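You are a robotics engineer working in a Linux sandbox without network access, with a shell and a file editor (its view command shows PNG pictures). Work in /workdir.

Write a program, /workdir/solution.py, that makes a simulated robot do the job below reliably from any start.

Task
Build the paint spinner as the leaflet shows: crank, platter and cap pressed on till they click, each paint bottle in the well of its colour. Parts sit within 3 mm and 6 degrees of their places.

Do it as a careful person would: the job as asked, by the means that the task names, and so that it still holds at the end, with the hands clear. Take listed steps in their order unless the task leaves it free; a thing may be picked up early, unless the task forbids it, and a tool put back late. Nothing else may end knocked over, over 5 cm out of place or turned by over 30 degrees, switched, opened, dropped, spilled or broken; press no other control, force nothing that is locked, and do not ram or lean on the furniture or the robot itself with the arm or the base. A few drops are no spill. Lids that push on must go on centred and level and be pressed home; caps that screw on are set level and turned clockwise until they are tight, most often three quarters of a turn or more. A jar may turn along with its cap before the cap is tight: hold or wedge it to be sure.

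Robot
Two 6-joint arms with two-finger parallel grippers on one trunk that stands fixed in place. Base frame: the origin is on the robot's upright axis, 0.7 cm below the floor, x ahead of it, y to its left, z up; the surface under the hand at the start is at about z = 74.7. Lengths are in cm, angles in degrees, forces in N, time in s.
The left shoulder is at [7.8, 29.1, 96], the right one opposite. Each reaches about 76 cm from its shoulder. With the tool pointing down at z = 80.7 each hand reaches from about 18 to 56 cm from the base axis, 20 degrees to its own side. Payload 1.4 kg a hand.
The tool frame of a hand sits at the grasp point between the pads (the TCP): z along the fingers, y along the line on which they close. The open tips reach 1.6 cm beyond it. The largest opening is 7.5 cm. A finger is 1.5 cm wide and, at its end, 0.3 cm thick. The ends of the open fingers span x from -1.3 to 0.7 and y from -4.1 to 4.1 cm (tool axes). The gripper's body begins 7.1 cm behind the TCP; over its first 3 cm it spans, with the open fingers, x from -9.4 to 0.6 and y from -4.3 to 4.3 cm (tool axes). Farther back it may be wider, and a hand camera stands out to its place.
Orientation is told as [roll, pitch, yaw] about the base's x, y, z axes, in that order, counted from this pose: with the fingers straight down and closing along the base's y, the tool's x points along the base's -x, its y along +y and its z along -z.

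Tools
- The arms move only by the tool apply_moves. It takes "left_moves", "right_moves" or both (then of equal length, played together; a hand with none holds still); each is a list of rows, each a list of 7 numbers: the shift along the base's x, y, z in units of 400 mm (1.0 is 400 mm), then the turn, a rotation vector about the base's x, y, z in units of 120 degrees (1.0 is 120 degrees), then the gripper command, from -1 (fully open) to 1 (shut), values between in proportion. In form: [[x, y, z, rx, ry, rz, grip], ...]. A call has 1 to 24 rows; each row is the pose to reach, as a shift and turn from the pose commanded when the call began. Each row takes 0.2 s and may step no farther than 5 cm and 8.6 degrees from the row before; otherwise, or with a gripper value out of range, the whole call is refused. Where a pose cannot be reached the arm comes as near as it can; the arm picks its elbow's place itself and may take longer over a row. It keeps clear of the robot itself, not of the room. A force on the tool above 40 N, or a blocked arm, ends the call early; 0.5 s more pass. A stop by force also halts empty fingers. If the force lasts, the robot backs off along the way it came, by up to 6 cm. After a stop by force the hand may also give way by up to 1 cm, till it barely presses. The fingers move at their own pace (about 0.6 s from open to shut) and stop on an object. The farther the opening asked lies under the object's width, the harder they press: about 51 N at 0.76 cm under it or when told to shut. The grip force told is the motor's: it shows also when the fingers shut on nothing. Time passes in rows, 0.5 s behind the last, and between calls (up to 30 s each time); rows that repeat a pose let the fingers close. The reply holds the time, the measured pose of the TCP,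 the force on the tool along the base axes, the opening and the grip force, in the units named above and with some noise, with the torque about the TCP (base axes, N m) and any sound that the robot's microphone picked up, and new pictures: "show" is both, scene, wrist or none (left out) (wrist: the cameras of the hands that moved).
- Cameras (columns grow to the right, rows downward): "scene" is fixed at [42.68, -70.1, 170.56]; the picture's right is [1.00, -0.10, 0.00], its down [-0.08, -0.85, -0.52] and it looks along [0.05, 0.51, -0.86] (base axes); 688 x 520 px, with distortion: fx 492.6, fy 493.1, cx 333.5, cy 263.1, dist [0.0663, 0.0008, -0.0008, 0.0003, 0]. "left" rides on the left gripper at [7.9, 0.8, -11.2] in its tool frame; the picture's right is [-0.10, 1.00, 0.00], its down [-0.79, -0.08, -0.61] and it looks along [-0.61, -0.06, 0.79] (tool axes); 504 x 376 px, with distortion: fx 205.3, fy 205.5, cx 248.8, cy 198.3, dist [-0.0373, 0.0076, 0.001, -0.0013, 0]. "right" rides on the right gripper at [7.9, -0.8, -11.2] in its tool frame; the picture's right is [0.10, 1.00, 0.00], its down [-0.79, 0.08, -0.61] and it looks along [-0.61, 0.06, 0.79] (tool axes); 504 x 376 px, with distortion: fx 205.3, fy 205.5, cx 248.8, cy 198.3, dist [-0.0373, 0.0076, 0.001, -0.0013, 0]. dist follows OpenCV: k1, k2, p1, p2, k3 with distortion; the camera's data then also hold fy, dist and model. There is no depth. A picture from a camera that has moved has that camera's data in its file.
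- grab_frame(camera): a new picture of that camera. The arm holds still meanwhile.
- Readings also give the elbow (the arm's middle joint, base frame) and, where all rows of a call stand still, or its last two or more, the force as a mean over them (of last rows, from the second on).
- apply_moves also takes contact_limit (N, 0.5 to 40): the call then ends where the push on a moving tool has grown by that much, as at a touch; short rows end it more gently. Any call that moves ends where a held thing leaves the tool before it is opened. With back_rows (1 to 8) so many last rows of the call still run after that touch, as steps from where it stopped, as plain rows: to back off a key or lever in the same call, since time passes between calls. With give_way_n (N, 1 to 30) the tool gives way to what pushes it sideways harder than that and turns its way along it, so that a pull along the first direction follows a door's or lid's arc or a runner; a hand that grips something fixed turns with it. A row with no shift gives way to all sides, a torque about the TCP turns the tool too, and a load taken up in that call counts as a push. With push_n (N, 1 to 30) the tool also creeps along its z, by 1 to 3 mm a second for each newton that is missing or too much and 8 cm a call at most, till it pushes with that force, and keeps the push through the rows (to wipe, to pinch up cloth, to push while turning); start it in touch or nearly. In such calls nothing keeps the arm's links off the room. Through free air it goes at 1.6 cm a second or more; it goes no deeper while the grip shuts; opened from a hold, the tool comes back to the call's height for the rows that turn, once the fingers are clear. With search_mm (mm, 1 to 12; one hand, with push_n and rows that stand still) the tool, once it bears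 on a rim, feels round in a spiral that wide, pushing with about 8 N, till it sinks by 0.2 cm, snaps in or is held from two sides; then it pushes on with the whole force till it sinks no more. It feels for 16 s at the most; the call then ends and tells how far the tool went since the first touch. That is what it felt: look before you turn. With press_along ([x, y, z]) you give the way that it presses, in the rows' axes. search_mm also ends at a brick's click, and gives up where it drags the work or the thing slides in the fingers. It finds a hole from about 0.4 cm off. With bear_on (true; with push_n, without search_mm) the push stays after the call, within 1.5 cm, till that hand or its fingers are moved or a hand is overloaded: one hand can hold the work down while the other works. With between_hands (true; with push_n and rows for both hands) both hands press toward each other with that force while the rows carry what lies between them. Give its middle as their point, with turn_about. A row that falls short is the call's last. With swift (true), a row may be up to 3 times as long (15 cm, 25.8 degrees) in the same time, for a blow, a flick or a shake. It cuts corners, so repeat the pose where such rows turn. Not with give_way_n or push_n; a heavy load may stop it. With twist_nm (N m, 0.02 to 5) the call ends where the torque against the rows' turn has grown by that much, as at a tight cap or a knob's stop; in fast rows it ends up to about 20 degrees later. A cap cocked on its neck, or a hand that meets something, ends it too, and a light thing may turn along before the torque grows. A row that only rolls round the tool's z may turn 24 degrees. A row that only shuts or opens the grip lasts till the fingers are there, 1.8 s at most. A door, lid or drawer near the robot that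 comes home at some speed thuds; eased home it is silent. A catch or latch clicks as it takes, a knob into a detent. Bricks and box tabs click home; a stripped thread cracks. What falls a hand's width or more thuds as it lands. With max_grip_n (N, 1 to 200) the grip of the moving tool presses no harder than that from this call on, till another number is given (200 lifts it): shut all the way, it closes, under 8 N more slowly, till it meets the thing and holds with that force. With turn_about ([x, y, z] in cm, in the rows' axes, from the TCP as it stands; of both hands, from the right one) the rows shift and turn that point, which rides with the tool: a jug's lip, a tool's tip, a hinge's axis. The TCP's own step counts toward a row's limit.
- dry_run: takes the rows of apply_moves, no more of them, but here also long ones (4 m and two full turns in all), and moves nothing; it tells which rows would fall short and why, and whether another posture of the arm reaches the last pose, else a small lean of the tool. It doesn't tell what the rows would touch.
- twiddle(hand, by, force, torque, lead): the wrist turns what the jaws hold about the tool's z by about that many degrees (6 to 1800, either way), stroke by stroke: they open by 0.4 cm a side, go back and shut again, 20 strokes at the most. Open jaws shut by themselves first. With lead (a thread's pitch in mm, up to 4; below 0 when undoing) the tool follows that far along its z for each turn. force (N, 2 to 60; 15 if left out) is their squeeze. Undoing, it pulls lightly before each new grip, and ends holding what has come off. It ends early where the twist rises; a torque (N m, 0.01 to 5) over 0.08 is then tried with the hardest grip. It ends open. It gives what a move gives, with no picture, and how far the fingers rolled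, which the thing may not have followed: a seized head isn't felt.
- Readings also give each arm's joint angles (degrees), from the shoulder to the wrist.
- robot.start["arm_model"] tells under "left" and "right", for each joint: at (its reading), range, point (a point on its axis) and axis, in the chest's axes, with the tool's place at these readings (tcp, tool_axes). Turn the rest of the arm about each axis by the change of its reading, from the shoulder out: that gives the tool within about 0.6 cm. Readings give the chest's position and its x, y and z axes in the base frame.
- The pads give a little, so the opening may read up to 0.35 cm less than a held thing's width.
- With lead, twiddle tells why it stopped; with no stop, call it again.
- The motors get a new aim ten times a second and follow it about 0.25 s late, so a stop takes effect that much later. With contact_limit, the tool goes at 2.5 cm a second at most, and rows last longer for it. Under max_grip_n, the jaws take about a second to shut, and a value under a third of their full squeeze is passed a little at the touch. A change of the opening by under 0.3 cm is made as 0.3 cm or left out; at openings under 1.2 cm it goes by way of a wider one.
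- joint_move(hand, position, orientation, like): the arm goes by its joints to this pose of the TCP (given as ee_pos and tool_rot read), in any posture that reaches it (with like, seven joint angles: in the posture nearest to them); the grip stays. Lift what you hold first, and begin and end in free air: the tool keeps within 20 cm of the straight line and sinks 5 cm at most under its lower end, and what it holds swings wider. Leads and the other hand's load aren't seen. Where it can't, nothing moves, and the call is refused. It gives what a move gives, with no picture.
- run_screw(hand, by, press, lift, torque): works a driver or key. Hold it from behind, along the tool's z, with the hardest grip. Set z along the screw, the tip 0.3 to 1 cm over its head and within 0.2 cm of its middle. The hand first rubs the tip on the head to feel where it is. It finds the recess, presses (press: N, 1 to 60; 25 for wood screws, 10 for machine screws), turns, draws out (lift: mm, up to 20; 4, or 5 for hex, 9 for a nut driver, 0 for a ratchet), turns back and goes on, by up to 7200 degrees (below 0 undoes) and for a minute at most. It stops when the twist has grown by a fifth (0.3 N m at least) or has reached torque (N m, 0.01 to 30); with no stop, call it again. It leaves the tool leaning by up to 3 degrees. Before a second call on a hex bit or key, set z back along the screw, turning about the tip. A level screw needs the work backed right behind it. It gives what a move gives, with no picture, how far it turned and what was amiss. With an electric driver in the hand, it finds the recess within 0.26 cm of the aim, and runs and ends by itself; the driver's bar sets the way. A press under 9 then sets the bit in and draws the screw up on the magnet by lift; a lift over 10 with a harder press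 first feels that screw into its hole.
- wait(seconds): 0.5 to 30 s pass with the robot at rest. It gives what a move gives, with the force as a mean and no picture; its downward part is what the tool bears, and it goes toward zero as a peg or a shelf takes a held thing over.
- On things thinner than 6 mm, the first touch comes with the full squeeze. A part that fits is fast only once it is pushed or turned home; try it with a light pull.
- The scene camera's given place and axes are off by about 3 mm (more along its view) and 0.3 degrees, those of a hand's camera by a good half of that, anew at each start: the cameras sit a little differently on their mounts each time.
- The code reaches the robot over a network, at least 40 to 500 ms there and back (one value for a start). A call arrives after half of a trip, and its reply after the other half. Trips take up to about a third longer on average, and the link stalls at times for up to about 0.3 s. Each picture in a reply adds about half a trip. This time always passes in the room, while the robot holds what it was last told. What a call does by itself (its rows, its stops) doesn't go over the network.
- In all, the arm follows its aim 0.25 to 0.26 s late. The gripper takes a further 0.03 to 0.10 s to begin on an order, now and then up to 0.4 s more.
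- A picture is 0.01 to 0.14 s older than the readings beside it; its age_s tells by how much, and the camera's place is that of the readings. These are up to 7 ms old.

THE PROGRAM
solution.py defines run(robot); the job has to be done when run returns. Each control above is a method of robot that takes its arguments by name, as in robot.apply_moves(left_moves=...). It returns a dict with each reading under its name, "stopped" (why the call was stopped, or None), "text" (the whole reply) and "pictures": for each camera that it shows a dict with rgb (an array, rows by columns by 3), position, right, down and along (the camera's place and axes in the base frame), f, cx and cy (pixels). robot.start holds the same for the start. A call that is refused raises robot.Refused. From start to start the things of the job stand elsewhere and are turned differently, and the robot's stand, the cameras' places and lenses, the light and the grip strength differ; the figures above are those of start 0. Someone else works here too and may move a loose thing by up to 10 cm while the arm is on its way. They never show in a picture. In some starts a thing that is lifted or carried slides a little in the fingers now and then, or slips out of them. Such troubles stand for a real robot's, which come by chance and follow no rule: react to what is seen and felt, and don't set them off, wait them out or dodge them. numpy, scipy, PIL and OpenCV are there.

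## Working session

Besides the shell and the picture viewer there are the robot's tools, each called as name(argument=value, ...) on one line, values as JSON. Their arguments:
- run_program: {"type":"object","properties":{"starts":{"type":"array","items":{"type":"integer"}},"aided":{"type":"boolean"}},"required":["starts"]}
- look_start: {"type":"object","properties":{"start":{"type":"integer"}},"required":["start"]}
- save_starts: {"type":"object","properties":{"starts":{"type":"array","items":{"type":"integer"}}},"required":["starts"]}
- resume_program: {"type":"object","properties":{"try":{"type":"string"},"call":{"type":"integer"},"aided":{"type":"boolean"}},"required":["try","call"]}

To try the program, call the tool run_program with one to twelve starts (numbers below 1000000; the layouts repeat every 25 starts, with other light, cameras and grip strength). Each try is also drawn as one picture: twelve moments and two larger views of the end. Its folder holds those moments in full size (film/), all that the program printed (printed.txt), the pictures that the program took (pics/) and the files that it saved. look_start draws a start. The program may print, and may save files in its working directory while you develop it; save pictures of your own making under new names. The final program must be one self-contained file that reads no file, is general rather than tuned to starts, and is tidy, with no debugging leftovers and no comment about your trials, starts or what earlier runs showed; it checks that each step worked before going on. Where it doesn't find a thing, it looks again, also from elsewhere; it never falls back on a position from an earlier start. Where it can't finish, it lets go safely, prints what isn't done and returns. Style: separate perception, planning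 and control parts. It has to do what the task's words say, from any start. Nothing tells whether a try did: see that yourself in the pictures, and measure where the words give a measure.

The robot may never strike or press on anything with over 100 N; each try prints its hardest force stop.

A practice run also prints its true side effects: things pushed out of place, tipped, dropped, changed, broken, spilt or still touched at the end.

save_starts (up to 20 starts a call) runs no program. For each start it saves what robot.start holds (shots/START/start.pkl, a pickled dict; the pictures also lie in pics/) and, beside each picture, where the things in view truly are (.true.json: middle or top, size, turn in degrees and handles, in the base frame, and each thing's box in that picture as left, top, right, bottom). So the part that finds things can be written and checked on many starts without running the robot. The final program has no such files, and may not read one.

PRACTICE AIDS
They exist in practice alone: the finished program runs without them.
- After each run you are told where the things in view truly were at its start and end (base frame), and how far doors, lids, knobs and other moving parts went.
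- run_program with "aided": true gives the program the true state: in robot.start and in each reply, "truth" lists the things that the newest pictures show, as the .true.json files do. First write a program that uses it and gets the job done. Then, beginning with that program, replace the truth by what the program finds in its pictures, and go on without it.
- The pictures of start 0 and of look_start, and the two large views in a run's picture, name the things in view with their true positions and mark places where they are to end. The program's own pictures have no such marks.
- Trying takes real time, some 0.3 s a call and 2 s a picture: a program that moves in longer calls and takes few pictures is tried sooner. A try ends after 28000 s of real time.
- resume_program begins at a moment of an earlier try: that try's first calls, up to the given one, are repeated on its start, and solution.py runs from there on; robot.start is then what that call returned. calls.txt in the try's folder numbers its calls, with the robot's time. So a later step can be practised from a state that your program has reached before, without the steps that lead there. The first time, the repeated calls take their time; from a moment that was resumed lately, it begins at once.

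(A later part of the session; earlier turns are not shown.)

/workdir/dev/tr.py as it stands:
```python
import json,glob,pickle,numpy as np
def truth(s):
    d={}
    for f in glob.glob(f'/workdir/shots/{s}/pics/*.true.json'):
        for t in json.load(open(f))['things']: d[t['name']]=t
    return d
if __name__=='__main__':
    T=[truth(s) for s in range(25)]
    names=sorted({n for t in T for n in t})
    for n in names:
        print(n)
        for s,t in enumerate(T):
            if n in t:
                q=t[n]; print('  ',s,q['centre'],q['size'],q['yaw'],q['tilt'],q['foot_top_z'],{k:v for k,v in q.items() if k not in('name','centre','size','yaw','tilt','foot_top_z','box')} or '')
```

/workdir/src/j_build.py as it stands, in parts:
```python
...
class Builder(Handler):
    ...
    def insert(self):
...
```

```bash
cd /workdir && cat src/c_model.py src/e_find.py
```

```text
# =====================================================================
# The kit and the hand (a thing's frame is at its bottom centre, z up)
# =====================================================================

BASE, BRIDGE, CRANK, GUARD = "spinner base", "gear bridge", "orange crank", "splash guard"
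PLATTER, CARD, CAP = "black platter", "round card", "purple cap"
GEARS = ("red gear", "yellow gear", "blue gear")
BOTTLES = ("blue paint bottle", "yellow paint bottle", "red paint bottle")
BOARDS = {"gear board": (BRIDGE, vec(0, -0.5, 0)), "bowl board": (CARD, vec(6.8, -6, 0))}
PARTS = (*GEARS, BRIDGE, CRANK, GUARD, PLATTER, CARD, CAP, *BOTTLES)

DECK, BOARD_TOP = 2.0, 0.8
AXLE_Y, WELL_Y = 2.52, -6.2
AXLE_X = {"red": -6.0, "yellow": -1.445, "blue": 5.5}
AXLE_TOP = {"red": 6.1, "yellow": 4.5, "blue": 6.1}
WELL_X = {"red": 1.0, "yellow": 6.0, "blue": 11.0}
POST_X, POST_TOP = (-10.0, 11.62), 4.98
TEETH = {"red gear": 10, "yellow gear": 20, "blue gear": 26}
COLLAR_X, KNOB_X = -6.83, 2.92

# Where the foot of each part belongs on the base.
SEATS = {
    **{name: vec(AXLE_X[name.split()[0]], AXLE_Y, 2.1) for name in GEARS},
    BRIDGE: vec(np.mean(POST_X), AXLE_Y, POST_TOP),
    CRANK: vec(AXLE_X["blue"], AXLE_Y, 6.45),
    **{name: vec(AXLE_X["red"], AXLE_Y, z) for name, z in ((GUARD, 5.55), (PLATTER, 7.35), (CARD, 9.15), (CAP, 9.3))},
    **{name: vec(WELL_X[name.split()[0]], WELL_Y, DECK) for name in BOTTLES},
}


def base_shape():
    solids = [("wood", loft([ring(oblong(13.985 - cut, 8.968 - cut, corner=1.41 - cut), z)
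                             for cut, z in ((0.1, 0.23), (0, 0.33), (0, DECK - 0.095), (0.095, DECK))]))]
    for colour, x in AXLE_X.items():
        solids += [("steel", rod(0.295, DECK, AXLE_TOP[colour], (x, AXLE_Y), 0.08, 12)),
                   ("brass", rod(0.647, DECK, DECK + 0.1, (x, AXLE_Y), count=12)),
                   (colour, tube(1.632, 1.932, DECK, DECK + 1.62, (WELL_X[colour], WELL_Y), 32))]
    for x in POST_X:
        solids += [("wood", prism(oblong(0.76, 1.95, (x, AXLE_Y)), DECK, POST_TOP)),
                   ("steel", rod(0.3, POST_TOP, POST_TOP + 0.7, (x, AXLE_Y), 0.1, 12))]
    return Shape(*solids)


def board_shape(half_x, pegs, blocks=()):
    return Shape(("wood", prism(oblong(half_x, 14), 0, BOARD_TOP)),
                 *[("wood", rod(radius, BOARD_TOP, top, (x, y), count=10)) for x, y, radius, top in pegs],
                 *[("wood", prism(oblong(a, b, (x, y)), BOARD_TOP, top)) for x, y, a, b, top in blocks])


def gear_shape(colour, flank, *shaft):
    return Shape((colour, prism(toothed(TEETH[colour + " gear"], flank), 0, 0.91)),
                 *[(colour, solid) for solid in shaft])


def bridge_shape():
    cuts, holes = (-12.2, -9, 0, 8, 12.2), ((-10.81, 0.443), (COLLAR_X, 0.972), (4.68, 0.972), (10.81, 0.443))
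    collar = lathe([(0.972, 0.57), (1.4, 0.57), (1.4, 1.57), (1.2, 1.8), (0.972, 1.8)], (COLLAR_X, 0))
    return Shape(*[("green", holed_plate(cuts[k], cuts[k + 1], 2.48, 0.57, *hole)) for k, hole in enumerate(holes)],
                 ("green", collar))


def crank_shape():
    return Shape(("orange", rod(1.094, 0, 1.97)),
                 ("orange", prism(oblong(KNOB_X / 2 + 0.79, 0.79, (KNOB_X / 2, 0), 0.78), 1.48, 1.93)),
                 ("orange", lathe([(0, 1.93), (0.708, 1.93), (0.838, 3.97), (0.493, 4.6), (0, 4.6)], (KNOB_X, 0))))


def guard_shape():
    return Shape(("white", tube(1.44, 6.4, 0, 0.3, count=48)),
                 ("white", lathe([(6.2, 0), (6.4, 0), (6.62, 0.33), (6.95, 4.6), (6.68, 4.6)], count=48)))


def platter_shape():
    return Shape(("black", rod(1.0, 0, 1.5)), ("black", rod(5.12, 1.5, 1.8, count=48)),
                 ("black", rod(0.58, 1.8, 3.6, bevel=0.1)))


def bottle_shape(colour):
    return Shape((colour, lathe([(0, 0), (1.4, 0), (1.51, 0.15), (1.51, 1.92), (0, 1.92)])),
                 ("white", rod(1.51, 1.92, 4.15)),
                 (colour, lathe([(0, 4.15), (1.51, 4.15), (1.51, 5.08), (0.83, 5.86), (0, 5.86)])),
                 ("white", rod(0.91, 5.86, 6.8)),
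                 ("white", lathe([(0, 6.8), (0.43, 6.8), (0.19, 8.4), (0, 8.4)], count=12)))


class Kind:
    """A thing's shape, its telling colour, the turn that maps it on itself, and the ways it can rest."""

    def __init__(self, shape, colour, period, *tipped):
        self.shape, self.colour, self.period = shape, colour, period
        self.round = period < 90
        self.anchor = shape.points[shape.colours == COLOUR_INDEX[colour]].mean(0)
        self.stances = [pose(rot(turn), -EZ * (shape.points @ rot(turn)[2]).min()) for turn in (EZ * 0, *tipped)]


KINDS = {
    BASE: Kind(base_shape(), "yellow", 360),
    "red gear": Kind(gear_shape("red", [(1.124, 0.243), (1.5, 0.202), (1.772, 0.078)],
                                rod(0.78, 0.91, 5.33), rod(0.58, 5.33, 6.6, bevel=0.1)), "red", 36, EY * 102),
    "yellow gear": Kind(gear_shape("yellow", [(2.619, 0.258), (3.0, 0.204), (3.27, 0.077)],
                                   rod(0.865, 0.91, 2.67)), "yellow", 18, EY * 144, EY * 180),
    "blue gear": Kind(gear_shape("blue", [(3.534, 0.259), (3.9, 0.2), (4.18, 0.086)],
                                 rod(0.878, 0.91, 4.33), rod(0.576, 4.33, 5.81, bevel=0.1)), "blue", 360 / 26, EY * 126),
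    BRIDGE: Kind(bridge_shape(), "green", 360),
    CRANK: Kind(crank_shape(), "orange", 360, EX * 90, EX * -90),
    GUARD: Kind(guard_shape(), "white", 0),
    PLATTER: Kind(platter_shape(), "black", 0),
    CARD: Kind(Shape(("white", tube(0.955, 5.0, 0, 0.145, count=48))), "white", 0),
    CAP: Kind(Shape(("purple", lathe([(0, 0), (1.365, 0), (1.202, 2.3), (0.893, 2.7), (0, 2.7)]))),
              "purple", 0, EY * 94, EY * 180),
    **{name: Kind(bottle_shape(name.split()[0]), name.split()[0], 0, EY * 90) for name in BOTTLES},
    "gear board": Kind(board_shape(13, [(-8.5, 9.5, 0.3, 2.2), (-1.3, 9, 0.3, 2.2), (7.3, 8.5, 0.3, 2.2), (-10, -9, 0.5, 1.8)],
                                   [(-6.9, -9, 0.5, 1, 2.2), (-9, -0.5, 1, 2, 2.0), (9, -0.5, 1, 2, 2.0)]), "wood", 360),
    "bowl board": Kind(board_shape(13.5, [(-6, -8, 0.5, 1.8), (6.8, 6.5, 0.5, 1.8), (6.8, -6, 1.5, 3.0), (6.8, -6, 0.45, 4.0)]),
                       "wood", 360),
}

# How high above the table a thing's foot is first sought, and how unsure that is.
RESTING_HEIGHT = {BASE: (0.0, 0.8), BRIDGE: (2.0, 0.8), CARD: (3.0, 1.0), **{board: (0.0, 0.2) for board in BOARDS}}

# A finger's cross sections from root to tip: z, x of the slanted edge, thickness, relief of the inner face.
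FINGER = np.array([(-7, -9.4, 2.6, 0.3), (-5.5, -9.4, 2.45, 0.27), (-4, -6.5, 1.93, 0.21), (-2, -4.2, 1.12, 0.14),
                   (-1, -2.94, 0.712, 0.1), (0.3, -1.9, 0.506, 0.05), (1.6, -0.5, 0.274, 0.0)])
FINGER_EDGE, FINGER_TIP, FULL_OPENING = 0.6, 1.6, 7.5


def fingers_shape(gap):
    def section(side, z, slant, thickness, relief):
        edge = FINGER_EDGE + relief / 6
        return ring(oblong((edge - slant) / 2, (thickness - relief) / 2,
                           ((edge + slant) / 2, side * (gap + thickness + relief) / 2)), z)

    return Shape(*[("black", loft([section(side, *row) for row in FINGER])) for side in (1, -1)])


PALM = Shape(("black", prism(oblong(5, 3.9, (-4.4, 0)), -14, -6.1)))


def hand_points(gap):
    """Points on the fingers, the gripper's body, the wrist and the camera, in the tool frame."""
    points = []
    for z in (1.6, 0.8, 0, -1, -2, -3.2, -4.4, -5.5):
        slant, thickness = (np.interp(z, FINGER[:, 0], FINGER[:, k]) for k in (1, 2))
        across = np.linspace(slant, FINGER_EDGE, math.ceil((FINGER_EDGE - slant) / 1.6) + 1)
        points += [(x, side * (gap / 2 + thickness), z) for x in across for side in (1, -1)]
        points += [(x, side * gap / 2, z) for x in (slant, FINGER_EDGE) for side in (1, -1)]
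    points += [(x, y, z) for x in np.linspace(-9.4, 0.6, 5) for y in np.linspace(-4.3, 4.3, 5) for z in (-6.2, -8, -10)
               if z > -7 or abs(y) > 4 or abs(x + 4.4) > 4]
    points += [(x - 4.4, y, z) for x, y in circle(8) * 3.2 for z in (-13, -17, -21, -26)]
    points += [(x, y, z) for x in (7.0, 10.2) for y in (-2.1, 0, 2.1) for z in (-10.5, -13.6)]
    points += [(x, 0, -12) for x in (2.5, 4.5)]
    return np.array(points, float)


def fit_thing(view, name, expected, sigmas, reaches, pivot=None):
    """Fits one thing of the kit; a gear is tried with its teeth in several places."""
    kind = KINDS[name]
    pivot = pose(None, apply(expected, kind.shape.middle)) if pivot is None else pivot
    fits = [fit_outline([view], kind.shape, expected, pivot, sigmas, reaches)]
    if name in TEETH and 0.25 < fits[0].support < 0.9:
        for turn in (spun(kind.period * share) for share in (-0.25, 0.25, 0.5)):
            fits.append(fit_outline([view], kind.shape, expected @ turn, pivot, sigmas, (4, 3, 2, 2), fits[0].place @ turn))
    return max(fits, key=lambda fit: fit.support)


# =====================================================================
# Perception: finding things and keeping track of them
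# =====================================================================

WORKSPACE = (vec(15, -80), vec(88, 80))


def match_template(picture, polygons, colour, slack):
    """Slides painted polygons over the picture: the best score and its shift in pixels."""
    corners = np.concatenate([hull for _, hull in polygons])
    extent = max(np.ptp(corners, axis=0).max(), 4)
    scale = min(1.5, 48 / extent)
    origin = corners.min(0) - 5 / scale
    size = np.ceil(np.ptp(corners, axis=0) * scale).astype(int) + 11
    labels = np.full(size[::-1], 255, np.uint8)
    for name, hull in polygons:
        cv2.fillConvexPoly(labels, np.rint((hull - origin) * scale * 8).astype(np.int32), COLOUR_INDEX[name], shift=3)
    pad = int(min(slack * scale, 60)) + 14
    warp = np.column_stack([np.eye(2) * scale, pad - origin * scale])

    def share(name, mask):
        window = cv2.warpAffine(picture.chance(name), warp, tuple(map(int, size + 2 * pad)))
        return cv2.matchTemplate(window, mask.astype(np.float32) / np.float32(mask.sum()), cv2.TM_CCORR)

    inside = labels != 255
    around = cv2.dilate(inside.astype(np.uint8), np.ones((9, 9), np.uint8)).astype(bool) & ~inside
    shares = [share(COLOURS[k], labels == k) for k in np.unique(labels[inside]) if COLOURS[k] not in ("steel", "brass")]
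    _, score, _, peak = cv2.minMaxLoc(np.mean(shares, axis=0) - share(colour, around))
    return score, (np.array(peak) - pad) / scale


class Scene:
    """Where the things are: loose ones in the robot's frame, mounted ones in the frame of the base."""

    def __init__(self):
        self.table = ROUGH_TABLE_Z
        self.loose, self.mounted = {}, {}

    def place(self, name):
        return self.loose[BASE] @ self.mounted[name] if name in self.mounted else self.loose.get(name)

    def bodies(self, *without):
        return [(KINDS[name].shape, self.place(name)) for name in (*self.loose, *self.mounted) if name not in without]

    def view(self, picture, *without):
        return View(picture, picture.camera, picture.hand + self.bodies(*without))

    def assembly(self, picture):
        """The base with the shafts and the bridge on it as one shape, and a view of all else."""
        rigid = [name for name in (*GEARS, BRIDGE) if name in self.mounted]
        solids = [(colour, rings + SEATS[name]) for name in rigid for colour, rings in KINDS[name].shape.solids[name in GEARS:]]
        wheels = [(Shape(KINDS[name].shape.solids[0]), self.place(name)) for name in rigid if name in GEARS]
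        return Shape(*KINDS[BASE].shape.solids, *solids), View(picture, picture.camera, picture.hand + wheels + self.bodies(BASE, *rigid))

    def _spot(self, picture, pixel, height):
        """The point at a height above the table that a pixel shows, or None outside the workspace."""
        eye, ray = picture.camera[:3, 3], picture.camera[:3, :3] @ picture.rays(pixel)[0]
        spot = eye + ray * (self.table + height - eye[2]) / min(ray[2], -1e-3)
        return spot if np.all((spot[:2] > WORKSPACE[0]) & (spot[:2] < WORKSPACE[1])) else None

    def _blobs(self, view, name):
        """Middles and half sizes of the patches of a thing's colour that nothing known explains."""
        kind, picture = KINDS[name], view.picture
        mask = (picture.chance(kind.colour) > 0.5).astype(np.uint8)
        for shape, place in self.bodies(name) + picture.hand:
            for colour, hull in view.polygons(shape, place):
                if colour == kind.colour:
                    cv2.fillConvexPoly(mask, np.rint(hull).astype(np.int32), 0)
        large = kind.colour in ("white", "black", "wood", "green")
        mask = cv2.morphologyEx(mask, cv2.MORPH_OPEN, np.ones((5, 5) if large else (2, 2), np.uint8))
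        _, _, stats, middles = cv2.connectedComponentsWithStats(mask)
        blobs = []
        for (_, _, width, height, count), middle in zip(stats[1:], middles[1:]):
            spot = self._spot(picture, middle, 2.0)
            if spot is not None:
                area = count * (apply(view.into, spot)[2] / picture.focal[0]) ** 2
                if (12 if large else 1) < area < 12 * kind.shape.radius ** 2:
                    blobs.append((area, middle, max(width, height) / 2))
        return [blob[1:] for blob in sorted(blobs, key=lambda blob: -blob[0])[:5]]

    def _guesses(self, view, name):
        """Poses in which the thing would cover a patch of its colour, the best first."""
        kind, picture, guesses = KINDS[name], view.picture, []
        if name in BOARDS:
            return self._board_guesses(name)
        turns = np.arange(0, 360, 10 if kind.shape.radius > 10 else 20)
        stances = [spun(turn) @ stance for stance in kind.stances
                   for turn in ([0] if kind.round and abs(stance[2, 2]) > 0.99 else turns)]
        for middle, slack in self._blobs(view, name):
            for stance in stances:
                anchor = apply(stance, kind.anchor)
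                height = anchor[2] + RESTING_HEIGHT.get(name, (0.4,))[0]
                spot = self._spot(picture, middle, height)
                polygons = spot is not None and view.polygons(kind.shape, shifted(stance, spot - anchor))
                if polygons:
                    score, shift = match_template(picture, polygons, kind.colour, slack)
                    spot = self._spot(picture, middle + shift, height)
                    if spot is not None and score > 0.3:
                        guesses.append((score, shifted(stance, spot - anchor)))
        return [place for _, place in sorted(guesses, key=lambda guess: -guess[0] - 0.03 * guess[1][2, 2])[:3]]

    def _board_guesses(self, name):
        """A board lies under the part that it holds up, and faces about the same way as the base."""
        part, spot = BOARDS[name]
        if part not in self.loose:
            return []
        under = vec(*self.loose[part][:2, 3], self.table)
        facing = heading(self.loose[BASE if KINDS[part].round else part][:3, 0])
        return [shifted(spun(facing + turn), under) @ pose(None, -spot) for turn in (0, -12, 12)]

    def find(self, name, pictures, tilt=None):
        """Seeks a thing anywhere in the pictures and notes its pose; tells whether it was found."""
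        kind, views = KINDS[name], [self.view(picture, name) for picture in pictures]
        height = RESTING_HEIGHT.get(name, (0.4, 0.5))[1]
        tilt = tilt or (0.3 if name in (BASE, *BOARDS) else 1.0 if name in (BRIDGE, CARD) else 5.0)
        best, best_score = None, 0.0
        for view in views:
            for guess in self._guesses(view, name):
                scale = view.picture.focal[0] / norm(apply(view.into, guess[:3, 3]))
                reach = int(np.clip(scale * kind.shape.radius * 0.25, 4, 18))
                fit = fit_thing(view, name, guess, (2, 2, height, tilt, tilt, 15), (reach, reach // 2 + 2, 3, 2))
                fills = np.array([other.fill(kind.shape, fit.place) for other in views]) if fit.good(0.55) else None
                if fills is None or fills[views.index(view)].min() < 0.4:
                    continue
                fill = np.average(fills[:, 0], weights=fills[:, 1])
                score = fit.support * fill * (1 + 0.05 * math.log(scale * fills[views.index(view), 1] ** 2))
                score -= 0.03 * ((fit.place[2, 3] - guess[2, 3]) ** 2 + 1 - guess[2, 2])
                DEV.note('cand', name, views.index(view), fit.place[:3, 3], fit.support, fit.count, fill, score)  #DEV
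                if fill > 0.5 and score > best_score:
                    best, best_score = fit.place, score
        if best is not None:
            self.loose[name] = best
        return best is not None

    def track(self, name, picture, expected):
        """Fits a thing near an expected pose; gives the pose, or None if it is not seen there."""
        view, kind = self.view(picture, name), KINDS[name]
        sigmas = (0.6, 0.6, 0.3, 0.5, 0.5, 2) if name in (BASE, *BOARDS) else (0.6, 0.6, 0.4, 5, 5, 8)
        for reaches in ((12, 7, 4, 2, 2), (6, 4, 3, 2)):
            fit = fit_thing(view, name, expected, sigmas, reaches)
            if fit.good(0.65, 40) and view.fill(kind.shape, fit.place)[0] > 0.55:
                DEV.fit('track', view, name, fit)  #DEV
                return fit.place
        DEV.fit('lost', view, name, fit)  #DEV
        return None

    def refresh(self, name, picture):
        """Brings a loose thing's pose up to date; tells whether the picture shows the thing."""
        place = self.track(name, picture, self.place(name))
        if place is not None:
            self.loose[name] = place
        return place is not None or self.find(name, [picture])

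    def refresh_around(self, name, picture):
        """Does so for a thing's neighbours, and for whatever has left its place in the picture."""
        middle = apply(self.place(name), KINDS[name].shape.middle)
        for other in [each for each in self.loose if each != name]:
            shape, place = KINDS[other].shape, self.loose[other]
            fill, seen = self.view(picture, other).fill(shape, place)
            if seen > 0.3 and (fill < 0.4 or shape.distance(apply(inv(place), middle)) < 6):
                self.refresh(other, picture)


# =====================================================================
# Perception: calibrating an arm from its own pictures
# =====================================================================

ERROR_SIGMAS = vec(10, 1.5, 2, 5, 3, 4, 10, 10, 10, 0.15, 0.15, 0.2)
POSTURE_NOISE = vec(0.1, 0.1, 0.1, 0.2, 0.2, 0.2)


def fit_mount(model, pictures):
    """Corrects the camera's place on the hand by the outline of the open fingers."""
    views = [View(picture, model.mount) for picture in pictures]
    fit = fit_outline(views, fingers_shape(FULL_OPENING), np.eye(4), np.eye(4), (0.3, 0.3, 0.3, 0.05, 0.05, 0.05),
                      (12, 7, 4, 3, 2))
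    DEV.note('mount', fit.place[:3, 3], fit.support, (inv(fit.place) @ model.mount)[:3, 3])  #DEV
    if fit.good(0.25):
        model.mount = inv(fit.place) @ model.mount


def fit_errors(model, sightings):
    """Fits the arm's errors to (joints, true camera pose, covariance); gives each sighting's misfit."""
    def misfits(errors):
        return np.concatenate([weight @ np.concatenate(difference(model.tool_at(q, errors), camera @ inv(model.mount)))
                               for (q, camera, _), weight in zip(sightings, weights)] + [errors / ERROR_SIGMAS])

    weights = [np.linalg.inv(np.linalg.cholesky(spread + np.diag(POSTURE_NOISE ** 2))) for _, _, spread in sightings]
    result = least_squares(misfits, model.errors, loss="soft_l1", f_scale=2.0, x_scale=ERROR_SIGMAS, max_nfev=12)
    model.errors = result.x
    return np.linalg.norm(result.fun[:-12].reshape(-1, 6), axis=1)


def settle_frame(model, sightings, base, level):
    """Takes out of the arm's errors what is an error in the base's pose, and gives that pose.

    The readings of the tool's place are right on average. The height is only touched if level is set.
    """
    base = turned(base, -EZ * model.errors[0], ARM_ROOT[model.hand] + model.errors[6:9])
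    model.errors[0] = 0
    drift = np.mean([model.tool_at(q)[:3, 3] - arm_points(model.hand, q)[2][:3, 3] for q, _, _ in sightings], axis=0)
    drift *= (1, 1, level)
    model.errors[6:9] -= drift
    return shifted(base, -drift)
```

```bash
cd /workdir && cat exp/cd.py dev/ov.sh dev/lg.sh dev/rs.sh dev/ed.py; ls runs | tail -30
```

```text
def run(robot):
    DEV.reply('start', robot.start)
    b=Builder(robot); DEV.resume(b)
    for a in b.arms: a.command=a.reading; a.opening=a.gap; a.parked=abs(a.joints-PARKED[a.hand]).max()<5
    b.scene.loose.pop(CARD,None); b.scene.mounted[CARD]=JOBS[CARD].seat
    b.verify(CARD)
    for k in range(3):
        off=b.scene.place(BASE)[:3,:2]@(b.scene.mounted[CARD][:2,3]-SEATS[CARD][:2])
        arm=b.touch(CARD, apply(b.scene.place(BASE), SEATS[CARD]+EZ * 0.15)+unit(off)*4.2)
        s=arm.tool
        arm.glide(shifted(s,-off-unit(off)*1.3),.1,**downward(2)); DEV.note('moved',off,arm.tool[:3,3]-s[:3,3])
        arm.settle(shifted(arm.tool, EZ * 3.5), 0.6)
        arm.set_opening(FULL_OPENING)
        b.verify(CARD)
#!/bin/bash
# ov.sh RUNPREFIX : overview of troubles per try
cd /workdir/runs
for d in $(ls -d $1* | sort -t t -k3 -n); do echo "## $d: $(tr '\n' ' ' < $d/printed.txt | cut -c1-200)"
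 grep -E "=====" $d/log.txt | head -13 | sed -E 's/\[([0-9]+) .*===== (.).* (...).*/\2\3@\1/' | tr '\n' ' '; echo
 grep -E "TROUBLE|heard|leaves|left the|slip|blocked" $d/log.txt | grep -v "'snap'" | sed -E 's/ +/ /g; s/ [0-9]+s\]/]/' | cut -c1-200 | head -${2:-12}
done
#!/bin/bash
# lg.sh RUN from to [grep -v pattern]
awk -v a=$2 -v b=$3 '{n=substr($1,2)+0; if(n>=a&&n<=b) print}' /workdir/runs/$1/log.txt | grep -vE "\{\} F .* [0-9.]+ +\{.stops so far|cand|${4:-zzzz}" | sed -E 's/ +/ /g; s/\[ /[/g; s/([^0-9])0\./\1./g; s/spinner //; s/ [0-9]+s\]/]/' | cut -c1-${5:-230}
#!/bin/bash
# rs.sh RUN CALL [extra] : dev build that resumes from checkpoint cpCALL.pkl of RUN
cd /workdir; echo "CP='$(base64 -w0 runs/$1/cp$2.pkl)'" > /tmp/cp.py; cat $3 /dev/null >> /tmp/cp.py; ./mk.sh /tmp/cp.py
def sub(f,a,b):
    f='/workdir/src/'+f if '/' not in f else f
    s=open(f).read(); assert s.count(a)==1,(f,a[:60],s.count(a)); open(f,'w').write(s.replace(a,b))
def cut(f,a,b,new):
    """replace from marker a up to (not including) marker b"""
    f='/workdir/src/'+f if '/' not in f else f
    s=open(f).read(); assert s.count(a)==1,(f,a,s.count(a)); i=s.index(a); j=s.index(b,i+1) if b else len(s); open(f,'w').write(s[:i]+new+s[j:])
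005_start14
005_start19
005_start8
006_start8
007_start8
008_start0
009_start0
010_start13
010_start15
010_start20
010_start3
010_start5
010_start7
011_start3
012_start1
012_start2
012_start3
013_start2
014_start2
015_start2
016_start2
017_start0
017_start14
017_start15
017_start20
017_start5
017_start6
018_start0
019_start0
020_start0
```

```bash
cd /workdir && cat src/a_geom.py
```

```text
"""Builds the paint spinner: gears, bridge, crank, guard, platter, card, cap, bottles."""
import itertools
import math

import cv2
import numpy as np
from scipy.optimize import least_squares
from scipy.spatial.transform import Rotation

# =====================================================================
# Geometry (cm, degrees; a pose is a 4 x 4 matrix)
# =====================================================================

EX, EY, EZ = np.eye(3)
DOWN = np.diag([-1.0, 1.0, -1.0])
HANDS = ("left", "right")


def vec(*values):
    return np.array(values, float)


def norm(v):
    return float(np.linalg.norm(v))


def unit(v):
    v = np.asarray(v, float)
    return v / np.maximum(np.linalg.norm(v, axis=-1, keepdims=True), 1e-12)


def rot(rotvec):
    """Rotation matrix of a rotation vector in degrees."""
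    return cv2.Rodrigues(np.radians(np.asarray(rotvec, float)))[0]


def rotvec_of(matrix):
    return Rotation.from_matrix(matrix[:3, :3]).as_rotvec(degrees=True)


def pose(rotation=None, position=None):
    out = np.eye(4)
    if rotation is not None:
        out[:3, :3] = rotation
    if position is not None:
        out[:3, 3] = position
    return out


def spun(angle):
    return pose(rot(EZ * angle))


def inv(frame):
    return pose(frame[:3, :3].T, -frame[:3, :3].T @ frame[:3, 3])


def apply(frame, points):
    return np.asarray(points, float) @ frame[:3, :3].T + frame[:3, 3]


def shifted(frame, offset):
    return pose(frame[:3, :3], frame[:3, 3] + offset)


def turned(frame, rotvec, about):
    """The frame turned about a point, all in base axes."""
    r = rot(rotvec)
    return pose(r @ frame[:3, :3], r @ (frame[:3, 3] - about) + about)


def difference(a, b):
    """Shift and rotation vector, in base axes, that lead from pose a to pose b."""
    return b[:3, 3] - a[:3, 3], rotvec_of(b[:3, :3] @ a[:3, :3].T)


def blend(a, b, share):
    shift, turn = difference(a, b)
    return pose(rot(turn * share) @ a[:3, :3], a[:3, 3] + shift * share)


def angle_between(a, b):
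    return math.degrees(math.atan2(norm(np.cross(a, b)), float(np.dot(a, b))))


def swing(a, b):
    """Shortest rotation vector that turns direction a into direction b."""
    return unit(np.cross(a, b)) * angle_between(a, b)


def heading(v):
    return math.degrees(math.atan2(v[1], v[0]))


def levelled(frame, height):
    return shifted(spun(heading(frame[:3, 0])), vec(frame[0, 3], frame[1, 3], height))


def wrap(angle, period=360.0):
    return (angle + period / 2) % period - period / 2


# =====================================================================
# Arm kinematics
# =====================================================================

ARM_ROOT = {"left": vec(6, 30, 96), "right": vec(6, -30, 96)}
SHOULDER_OFFSET, UPPER_ARM, WRIST_DROP = 2.0, 26.4, 7.4
FOREARM, FOREARM_BEND = math.hypot(24.5, 6.0), math.degrees(math.atan2(6.0, 24.5))
WRIST_IN_TOOL = vec(-4.4, 0, -16.63)
JOINT_LOW = vec(-140, -88, 2, -88, -88, -118)
JOINT_HIGH = vec(140, 118, 175, 88, 88, 118)
LEAST_BEND = 9.0


def arm_points(hand, q):
    """Elbow, end of the forearm and tool pose at the joint angles q."""
    plane = rot(EZ * q[0])

    def link(length, lean):
        return plane @ vec(math.sin(math.radians(lean)), 0, math.cos(math.radians(lean))) * length

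    elbow = ARM_ROOT[hand] + link(SHOULDER_OFFSET, 90) + link(UPPER_ARM, q[1])
    forearm = elbow + link(FOREARM, q[1] + q[2] - FOREARM_BEND)
    lean = q[1] + q[2] + q[3]
    r = plane @ rot(EY * (lean - 180)) @ rot(EX * q[4]) @ rot(EZ * q[5]) @ DOWN
    return elbow, forearm, pose(r, forearm + link(WRIST_DROP, lean) - r @ WRIST_IN_TOOL)


def solve_joints(hand, tools, offsets=np.zeros(6)):
    """Joint readings for tool poses (..., 4, 4), and the degrees left to a straight elbow."""
    r = tools[..., :3, :3]
    wrist = tools[..., :3, 3] + r @ WRIST_IN_TOOL - ARM_ROOT[hand]
    turn = np.arctan2(wrist[..., 1], wrist[..., 0])
    m = r @ DOWN
    c, s = np.cos(turn)[..., None], np.sin(turn)[..., None]
    ahead, aside = c * m[..., 0, :] + s * m[..., 1, :], c * m[..., 1, :] - s * m[..., 0, :]
    lean = np.arctan2(ahead[..., 2], m[..., 2, 2]) + np.pi
    side = -np.arcsin(np.clip(aside[..., 2], -1, 1))
    roll = np.arctan2(aside[..., 0], aside[..., 1])
    out = np.hypot(wrist[..., 0], wrist[..., 1]) - SHOULDER_OFFSET - WRIST_DROP * np.sin(lean)
    up = wrist[..., 2] - WRIST_DROP * np.cos(lean)
    cosine = (out ** 2 + up ** 2 - UPPER_ARM ** 2 - FOREARM ** 2) / (2 * UPPER_ARM * FOREARM)
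    least = math.radians(LEAST_BEND + max(offsets[2], 0))
    bend = np.arccos(np.clip(cosine, -1, math.cos(least)))
    shoulder = np.arctan2(out, up) - np.arctan2(FOREARM * np.sin(bend), UPPER_ARM + FOREARM * np.cos(bend))
    elbow = bend + math.radians(FOREARM_BEND)
    q = np.degrees(np.stack([turn, shoulder, elbow, lean - shoulder - elbow, side, roll], -1)) - offsets
    return q, np.degrees(bend - least)


def tool_rotation(yaw, lean, roll=0.0):
    """Fingers down, leaning ahead by lean, that lean pointing along the heading yaw."""
    return rot(EZ * yaw) @ rot(EX * roll) @ rot(-EY * lean) @ DOWN


class ArmModel:
    """Where a hand and its camera truly are at given readings.

    The errors are six joint offsets, a shift of the shoulder and a shift of the tool.
    """

    def __init__(self, hand, mount):
        self.hand, self.mount, self.errors = hand, mount, np.zeros(12)

    def tool_at(self, q, errors=None):
        errors = self.errors if errors is None else errors
        return shifted(arm_points(self.hand, q + errors[:6])[2] @ pose(None, errors[9:]), errors[6:9])

    def joints_for(self, tools):
        """Joint readings for true tool poses, and the degrees left to the nearest limit."""
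        ideal = pose(None, -self.errors[6:9]) @ tools @ pose(None, -self.errors[9:])
        q, bend = solve_joints(self.hand, ideal, self.errors[:6])
        bend = np.minimum(bend, solve_joints(self.hand, tools)[1])
        return q, np.minimum(np.minimum(q - JOINT_LOW, JOINT_HIGH - q).min(-1), 0.7 * bend)

    def outward(self, point):
        """The level vector from the shoulder to a point."""
        return (point - ARM_ROOT[self.hand]) * (1, 1, 0)
```

```bash
cd /workdir && dev/lg.sh 017_start0 245 335 "  \. " 200 | head -70
```

```text
[245] fit#129 held.05 blue gear .88 163 err [-.07 -.46 .37] tilt .4/0 yaw -.6
[245] fit#130 held.8 blue gear .88 159 err [-.06 -.46 .36] tilt .4/0 yaw -.6
[245] fit#131 held3.0 blue gear .89 158 err [-.06 -.46 .36] tilt .4/0 yaw -.6
[245] fit#132 base base .81 309 err [-.13 -.42 .54] tilt .3/0 yaw -.9
[246] hover [.08 -.06 4.33]
[249] fit#133 held.05 blue gear .81 150 err [-.13 -.53 .34] tilt .2/0 yaw -.7
[249] fit#134 held.8 blue gear .81 156 err [-.14 -.53 .34] tilt .3/0 yaw -.6
[249] fit#135 held3.0 blue gear .81 154 err [-.14 -.53 .35] tilt .3/0 yaw -.6
[249] fit#136 base base .81 521 err [-.13 -.53 .51] tilt .4/0 yaw -1.0
[249] seen [-.05 .05 .03] T [-. -.04 . ] tilt 0 yaw 157
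[252] fit#137 base base .86 322 err [-.15 -.4 .69] tilt .3/0 yaw -.8
[252] fit#138 track blue gear .98 170 err [-.14 -.4 .5 ] tilt .4/0 yaw -.4
[252] ON BASE [-.05 .04 -.01] .15 115.90 T [-. -.04 . ] tilt 0 yaw 157
[252] ===== gear bridge
[252] plan gear bridge right 6.72 slant 21.26 [-18. 59. 71. 56. 22. -64.] [8.5 . .28] 6.76 None
[256] fit#139 track gear bridge .95 189 err [-.36 -.53 .41] tilt 4.6/0 yaw -.5
[256] fit#140 track red paint bottle .80 66 err [-.45 -.48 .17] tilt .8/0 yaw .0
[256] fit#141 track gear board .99 134 err [-.37 -.6 .17] tilt 1.2/0 yaw -.4
[256] plan gear bridge right 3.94 slant 19.23 [-18. 55. 75. 55. 20. -66.] [8.5 . .28] 6.76 None
[265] fit#142 held.8 gear bridge .84 223 err [-.32 -.55 .45] tilt .9/0 yaw .1
[265] fit#143 held3.0 gear bridge .83 224 err [-.32 -.55 .44] tilt .6/0 yaw .1
[265] held change [.07 .02 .1 ] [-3.63 .7 -.93]
[265] TROUBLE the seat of the gear bridge is out of reach
[276] plan gear bridge right 5.15 slant 19.83 [-18. 55. 76. 53. 21. -66.] [8.5 . .28] 6.76 None
[279] fit#144 track gear bridge .94 187 err [-.32 -.59 .41] tilt 3.9/0 yaw .2
[279] fit#145 track red paint bottle .88 57 err [-.43 -.44 .03] tilt 1.0/0 yaw .0
[279] fit#146 track gear board .98 133 err [-.32 -.59 .16] tilt 1.1/0 yaw -.5
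[279] plan gear bridge right 3.95 slant 19.42 [-18. 55. 76. 54. 20. -66.] [8.5 . .28] 6.76 None
[286] fit#147 held.8 gear bridge .83 224 err [-.33 -.52 .41] tilt 1.1/0 yaw .2
[286] fit#148 held3.0 gear bridge .83 224 err [-.34 -.52 .39] tilt .8/0 yaw .2
[286] TROUBLE the seat of the gear bridge is out of reach
[296] plan gear bridge right 5.06 slant 19.78 [-18. 55. 77. 52. 21. -66.] [8.5 . .28] 6.76 None
[299] fit#149 track gear bridge .95 182 err [-.26 -.47 .46] tilt 5.1/0 yaw -.0
[299] fit#150 track red paint bottle .93 55 err [-.41 -.41 .01] tilt .9/0 yaw .0
[299] fit#151 track gear board 1.00 133 err [-.3 -.58 .19] tilt 1.0/0 yaw -.5
[299] plan gear bridge right 3.94 slant 19.51 [-18. 56. 74. 56. 20. -67.] [8.5 . .28] 6.76 None
[308] fit#152 held.8 gear bridge .84 223 err [-.34 -.49 .44] tilt 1.5/0 yaw .0
[308] fit#153 held3.0 gear bridge .86 221 err [-.35 -.49 .42] tilt .8/0 yaw .0
[308] held change [-.01 -. .1 ] [-3.64 .58 -1.47]
[308] TROUBLE the seat of the gear bridge is out of reach
[319] plan gear bridge right 5.15 slant 19.89 [-18. 55. 76. 53. 21. -66.] [8.5 . .28] 6.76 None
[322] fit#154 track gear bridge .95 184 err [-.31 -.51 .47] tilt 6.5/0 yaw -.3
[322] fit#155 track red paint bottle .93 57 err [-.45 -.4 -.02] tilt .9/0 yaw -.0
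[322] fit#156 track gear board .99 133 err [-.34 -.57 .16] tilt .9/0 yaw -.5
[322] plan gear bridge right 3.94 slant 19.36 [-17. 56. 73. 57. 20. -67.] [8.5 . .28] 6.76 None
[329] fit#157 held.8 gear bridge .92 214 err [-.4 -.43 .49] tilt 1.6/0 yaw -.2
[329] held change [.1 . .16] [-4.64 .65 -1.83]
[329] TROUBLE the seat of the gear bridge is out of reach
```

```bash
cd /workdir && dev/lg.sh 017_start0 435 470 "  \. " 200 | head -50
```

```text
[442] fit#201 base base .91 402 err [.13 -.42 .79] tilt .1/0 yaw -.8
[442] fit#202 track orange crank .99 95 err [.08 -.52 .55] tilt 1.5/0 yaw -.5
[442] ON BASE [. -.08 -.01] 1.62 -1.65 T [1.33 -.11 .05] tilt 0 yaw -2
[442] ===== splash guard
[442] plan splash guard left .19 slant 17.85 [11. 33. 105. 22. 1. -5.] [. -6.7 3. ] 2.10 None
[444] fit#203 track splash guard .80 192 err [.07 -.49 .28] tilt 1.2/0 yaw -.0
[444] plan splash guard left -.74 slant 15.94 [31. 40. 92. 32. -8. -20.] [. 6.7 3. ] 2.10 None
[446] fit#204 track splash guard .93 185 err [.03 -.64 .25] tilt .9/0 yaw -.0
[446] plan splash guard left -.76 slant 15.55 [10. 37. 98. 28. 5. 4.] [. -6.7 3. ] 2.10 None
[448] fit#205 track splash guard .74 190 err [.11 -.48 .32] tilt 1.2/0 yaw -.0
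[448] plan splash guard left -.75 slant 15.95 [32. 38. 96. 29. -6. -13.] [. 6.7 3. ] 2.10 None
[450] fit#206 track splash guard .94 188 err [.02 -.66 .28] tilt .7/0 yaw .0
[450] plan splash guard left -.75 slant 15.56 [10. 37. 98. 28. 5. 3.] [. -6.7 3. ] 2.10 None
[452] fit#207 track splash guard .75 189 err [.07 -.37 .32] tilt 1.2/0 yaw -.0
[452] plan splash guard left -.74 slant 15.95 [31. 40. 93. 31. -8. -19.] [. 6.7 3. ] 2.10 None
[454] fit#208 track splash guard .92 183 err [.03 -.72 .26] tilt .9/0 yaw -.0
[454] plan splash guard left -.76 slant 15.55 [10. 36. 100. 27. 4. -1.] [. -6.7 3. ] 2.10 None
[456] fit#209 track splash guard .78 190 err [.05 -.45 .33] tilt 1.1/0 yaw .0
[456] plan splash guard left -.73 slant 15.73 [31. 42. 89. 34. -9. -24.] [. 6.7 3. ] 2.10 None
[458] fit#210 track splash guard .93 184 err [.03 -.66 .3 ] tilt .9/0 yaw .0
[458] plan splash guard left -.76 slant 15.55 [10. 35. 102. 26. 3. -4.] [. -6.7 3. ] 2.10 None
[460] fit#211 track splash guard .77 189 err [.07 -.37 .31] tilt 1.1/0 yaw .0
[460] TROUBLE no steady grip on the splash guard is to be had
[462] plan splash guard left .26 slant 16.07 [32. 35. 102. 26. -4. -2.] [. 6.7 3. ] 2.10 None
[464] fit#212 track splash guard .80 183 err [-.02 -.59 .24] tilt .7/0 yaw .0
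[464] plan splash guard left -.74 slant 15.56 [10. 41. 91. 33. 9. 16.] [. -6.7 3. ] 2.10 None
[466] fit#213 track splash guard .71 191 err [.14 -.51 .41] tilt .9/0 yaw -.0
[466] plan splash guard left -.75 slant 16.02 [32. 36. 99. 27. -5. -6.] [. 6.7 3. ] 2.10 None
[468] fit#214 track splash guard .86 183 err [.02 -.65 .28] tilt .6/0 yaw .0
[468] plan splash guard left -.74 slant 15.57 [10. 41. 91. 33. 9. 16.] [. -6.7 3. ] 2.10 None
[470] fit#215 track splash guard .72 189 err [.07 -.36 .4 ] tilt 1.1/0 yaw -.0
[470] plan splash guard left -.69 slant 16.46 [10. 40. 93. 31. 9. 12.] [. -6.7 3. ] 2.10 None
```

```bash
cd /workdir && grep -n "=====" runs/017_start6/log.txt; dev/lg.sh 017_start6 95 175 "zzz" 210 | head -70
```

```text
120:[46 80s] ===== red gear
147:[75 139s] ===== yellow gear
[98] fit#31 track yellow gear .96 54 err [.7 -.41 -.25] tilt 1.3/0 yaw -8.9
[98] TROUBLE the yellow gear is out of reach
[102] fit#32 track yellow gear .94 54 err [.72 -.35 -.21] tilt 1.7/0 yaw -8.4
[102] TROUBLE the yellow gear is out of reach
[106] fit#33 track yellow gear .90 52 err [.74 -.27 -.25] tilt 2.2/0 yaw -8.3
[106] TROUBLE the yellow gear is out of reach
[110] fit#34 track yellow gear .91 58 err [.78 -.36 -.26] tilt 1.6/0 yaw -8.5
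[110] TROUBLE the yellow gear is out of reach
[114] fit#35 track yellow gear .90 52 err [.63 -.49 -.17] tilt 1.5/0 yaw -8.7
[114] TROUBLE the yellow gear is out of reach
[118] fit#36 track yellow gear .92 52 err [.65 -.54 -.2 ] tilt 2.3/0 yaw -8.6
[118] TROUBLE the yellow gear is out of reach
[122] fit#37 track yellow gear .88 56 err [.77 -.6 -.33] tilt 1.6/0 yaw 9.0
[122] TROUBLE the yellow gear is out of reach
```

View /workdir/shots/6/pics/000_scene.png

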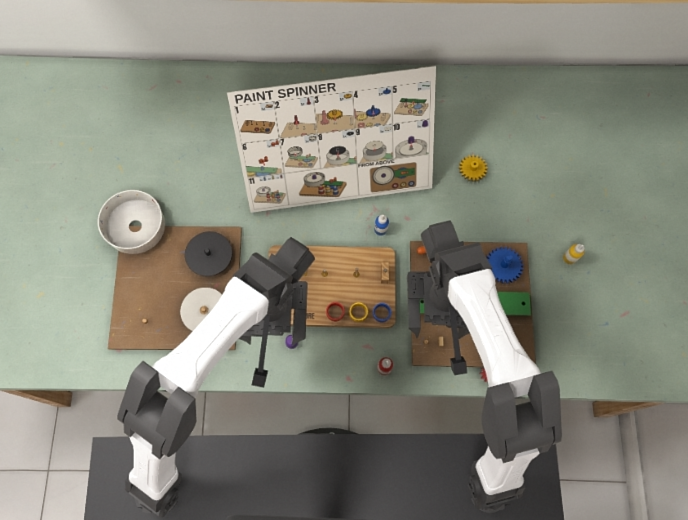

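```bash
cd /workdir && grep -E "errors|cmp yellow gear" runs/017_start6/log.txt; dev/lg.sh 017_start6 75 96 "zzz" 210 | head -70; cat dev/t_plan.py | head -50; python3 -c "
import sys; sys.path.insert(0,'dev')
from tr import truth
t=truth(6); print(t['yellow gear'])"
```

```text
[17 26s] errors left [ 0.    0.05 -0.25  2.12  2.55 -0.96  0.16 -1.06  0.26  0.07 -0.04  0.11] err [-0.1  -0.21  0.47] tilt 0.0/0 yaw 0.1
[38 65s] errors right [-0.4   0.26  0.26  2.73  1.38  0.43  1.1  -0.52  0.38  0.01  0.05  0.21] err [-0.1  -0.21  0.47] tilt 0.0/0 yaw 0.1
[46 80s] cmp yellow gear err [ 0.68 -0.53 -0.45] tilt 1.5/0 yaw -8.0
[75] fit#25 base base .87 247 err [-.13 .01 .68] tilt .2/0 yaw .3
[75] fit#26 track red gear .99 73 err [-.1 .19 .46] tilt .1/0 yaw .5
[75] ON BASE [-.1 .13 -.18] .38 -114.75 T [.05 .08 . ] tilt 0 yaw 101
[75] ===== yellow gear
[77] fit#27 track yellow gear .94 50 err [.44 -.34 -.4 ] tilt 1.7/0 yaw -8.0
[80] fit#28 track yellow gear .93 100 err [.53 -.33 .23] tilt .5/0 yaw -8.3
[82] . r 3 [. . .] {'max_grip_n': 200} F [4.3, .1, -1.6] gap .00 37.60 
[84] . r 5 [. . .] {'push_n': 2} F [-.4, .3, 4.1] gap .00 36.90 
[85] . r 4 [. . .] {'push_n': 2} F [2.1, -.2, 3.0] gap .00 37.70 
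[86] . r 18 [-5.96 .37 -.04] {'push_n': 3} F [6.5, -.1, 6.6] gap .00 37.10 
[90] fit#29 track yellow gear .91 66 err [.3 -.27 -.3 ] tilt 1.8/0 yaw -8.6
[90] TROUBLE the yellow gear is out of reach
[94] fit#30 track yellow gear .91 54 err [.78 -.4 -.21] tilt 1.4/0 yaw -8.3
[94] TROUBLE the yellow gear is out of reach
import os; os.environ['OPENBLAS_NUM_THREADS']='1'
import sys; sys.path.insert(0,'/workdir/dev')
exec(open('/workdir/solution.py').read())
from tr import truth
DEV.quiet=True
def scene_of(s,flip=0):
    T=truth(s); sc=Scene(); sc.table=T[BASE]['foot_top_z'][0]
    for n,t in T.items():
        if n not in KINDS: continue
        k=KINDS[n]; st=k.stances[0] if t['tilt']<60 else k.stances[1+flip*(n==CRANK)]
        P=spun(t['yaw'])@st; sc.loose[n]=shifted(P,t['centre']-apply(P,k.shape.middle))
        if t['tilt']<3: sc.loose[n][2,3]=t['foot_top_z'][0]
    return sc
if __name__=='__main__':
  M=[ArmModel(h,pose(None,[7.9,0,-11.2])) for h in HANDS]
  names=eval(sys.argv[1]) if len(sys.argv)>1 else list(JOBS)
  for s in range(25):
    sc=scene_of(s,s%2); o=[]; t0=time.time()
    if len(sys.argv)>2: sc.loose[BASE]=shifted(sc.loose[BASE],eval(sys.argv[2]))
    area=kit_area(sc)
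    for n in JOBS:
        if n in sc.loose and n in names:
            p=TransferPlanner(sc,M,n,area).plan()
            o.append('NONE'.ljust(11) if p is None else f"{p.model.hand[0]}{angle_between(p.take[:3,2],-EZ):.0f}{'' if p.rest is None else 'v'} {p.cost:.1f}".ljust(11))
        elif n in names: o.append('-'.ljust(11))
        sc.loose.pop(n,0); sc.mounted[n]=JOBS[n].seat
    print(f'{s:2d}',*o,round(time.time()-t0))
{'name': 'yellow gear', 'centre': [77.0, -34.6, 74.6], 'size': [6.5, 6.5, 2.7], 'yaw': 60.0, 'tilt': 0, 'foot_top_z': [73.2, 75.9], 'box': [108, 280, 129, 296]}
```

```bash
cd /workdir && dev/lg.sh 017_start15 305 325 "zzz" 170 | head -30; grep -h "heard" runs/017_start5/log.txt | cut -c1-220 | tail -4
```

```text
[307] fit#140 base base .94 316 err [.24 .82 .05] tilt .1/0 yaw 1.1
[307] ===== round card
[307] plan round card right 11.84 slant 73.45 [67. 70. 79. -47. 1. 88.] [4.2 . .07] 5.45 None
[311] fit#141 track round card .97 143 err [-.47 .71 .3 ] tilt 1.0/0 yaw .0
[311] fit#142 track purple cap 1.00 56 err [-.55 2.57 .54] tilt 85.8/95 yaw -.0
[311] fit#143 track bowl board .99 139 err [-.52 1.08 .22] tilt 1.1/0 yaw 1.3
[311] plan round card right 10.25 slant 74.13 [68. 70. 77. -46. -2. 87.] [4.2 . .07] 5.45 None
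[318] . r 3 [. . .] {'max_grip_n': 200} F [.2, -.1, 1.1] gap .06 51.20 
[320] fit#144 held.8 round card .93 89 err [-.59 .65 .5 ] tilt 16.3/17 yaw .0
[320] held change [-.17 -.28 .04] [.39 -1.89 -.12]
[322] fit#145 held.05 round card .04 89 err [.02 .48 .12] tilt 13.8/13 yaw .0
[322] fit#146 held.8 round card .22 94 err [.01 .55 .21] tilt 13.0/13 yaw -.0
[322] fit#147 held3.0 round card .24 93 err [.16 .43 .61] tilt 11.9/13 yaw -.0
[322] TROUBLE the round card is not seen in the hand
[325] . r 7 [. . .] {'push_n': 2} F [-1.5, -2.5, 3.0] gap .06 51.30 
[225 390s]   . r 14 [0. 0. 0.] {'push_n': 30} F [-2.4, -1.1, 29.3] gap 0.00 36.90  {'heard': 'snap'}
[278 467s]   . l 12 [0. 0. 0.] {'push_n': 30} F [-6.5, 3.1, 28.6] gap 1.06 55.00  {'heard': 'snap'}
[367 604s]   . r 14 [0. 0. 0.] {'push_n': 30} F [-7.8, -4.4, 29.3] gap 0.00 42.70  {'heard': 'snap'}
[369 608s]   . r 6 [-0.03 -0.02  4.  ] {} F [-0.1, -0.8, -2.2] gap 0.00 42.50  {'heard': 'pop'}
```

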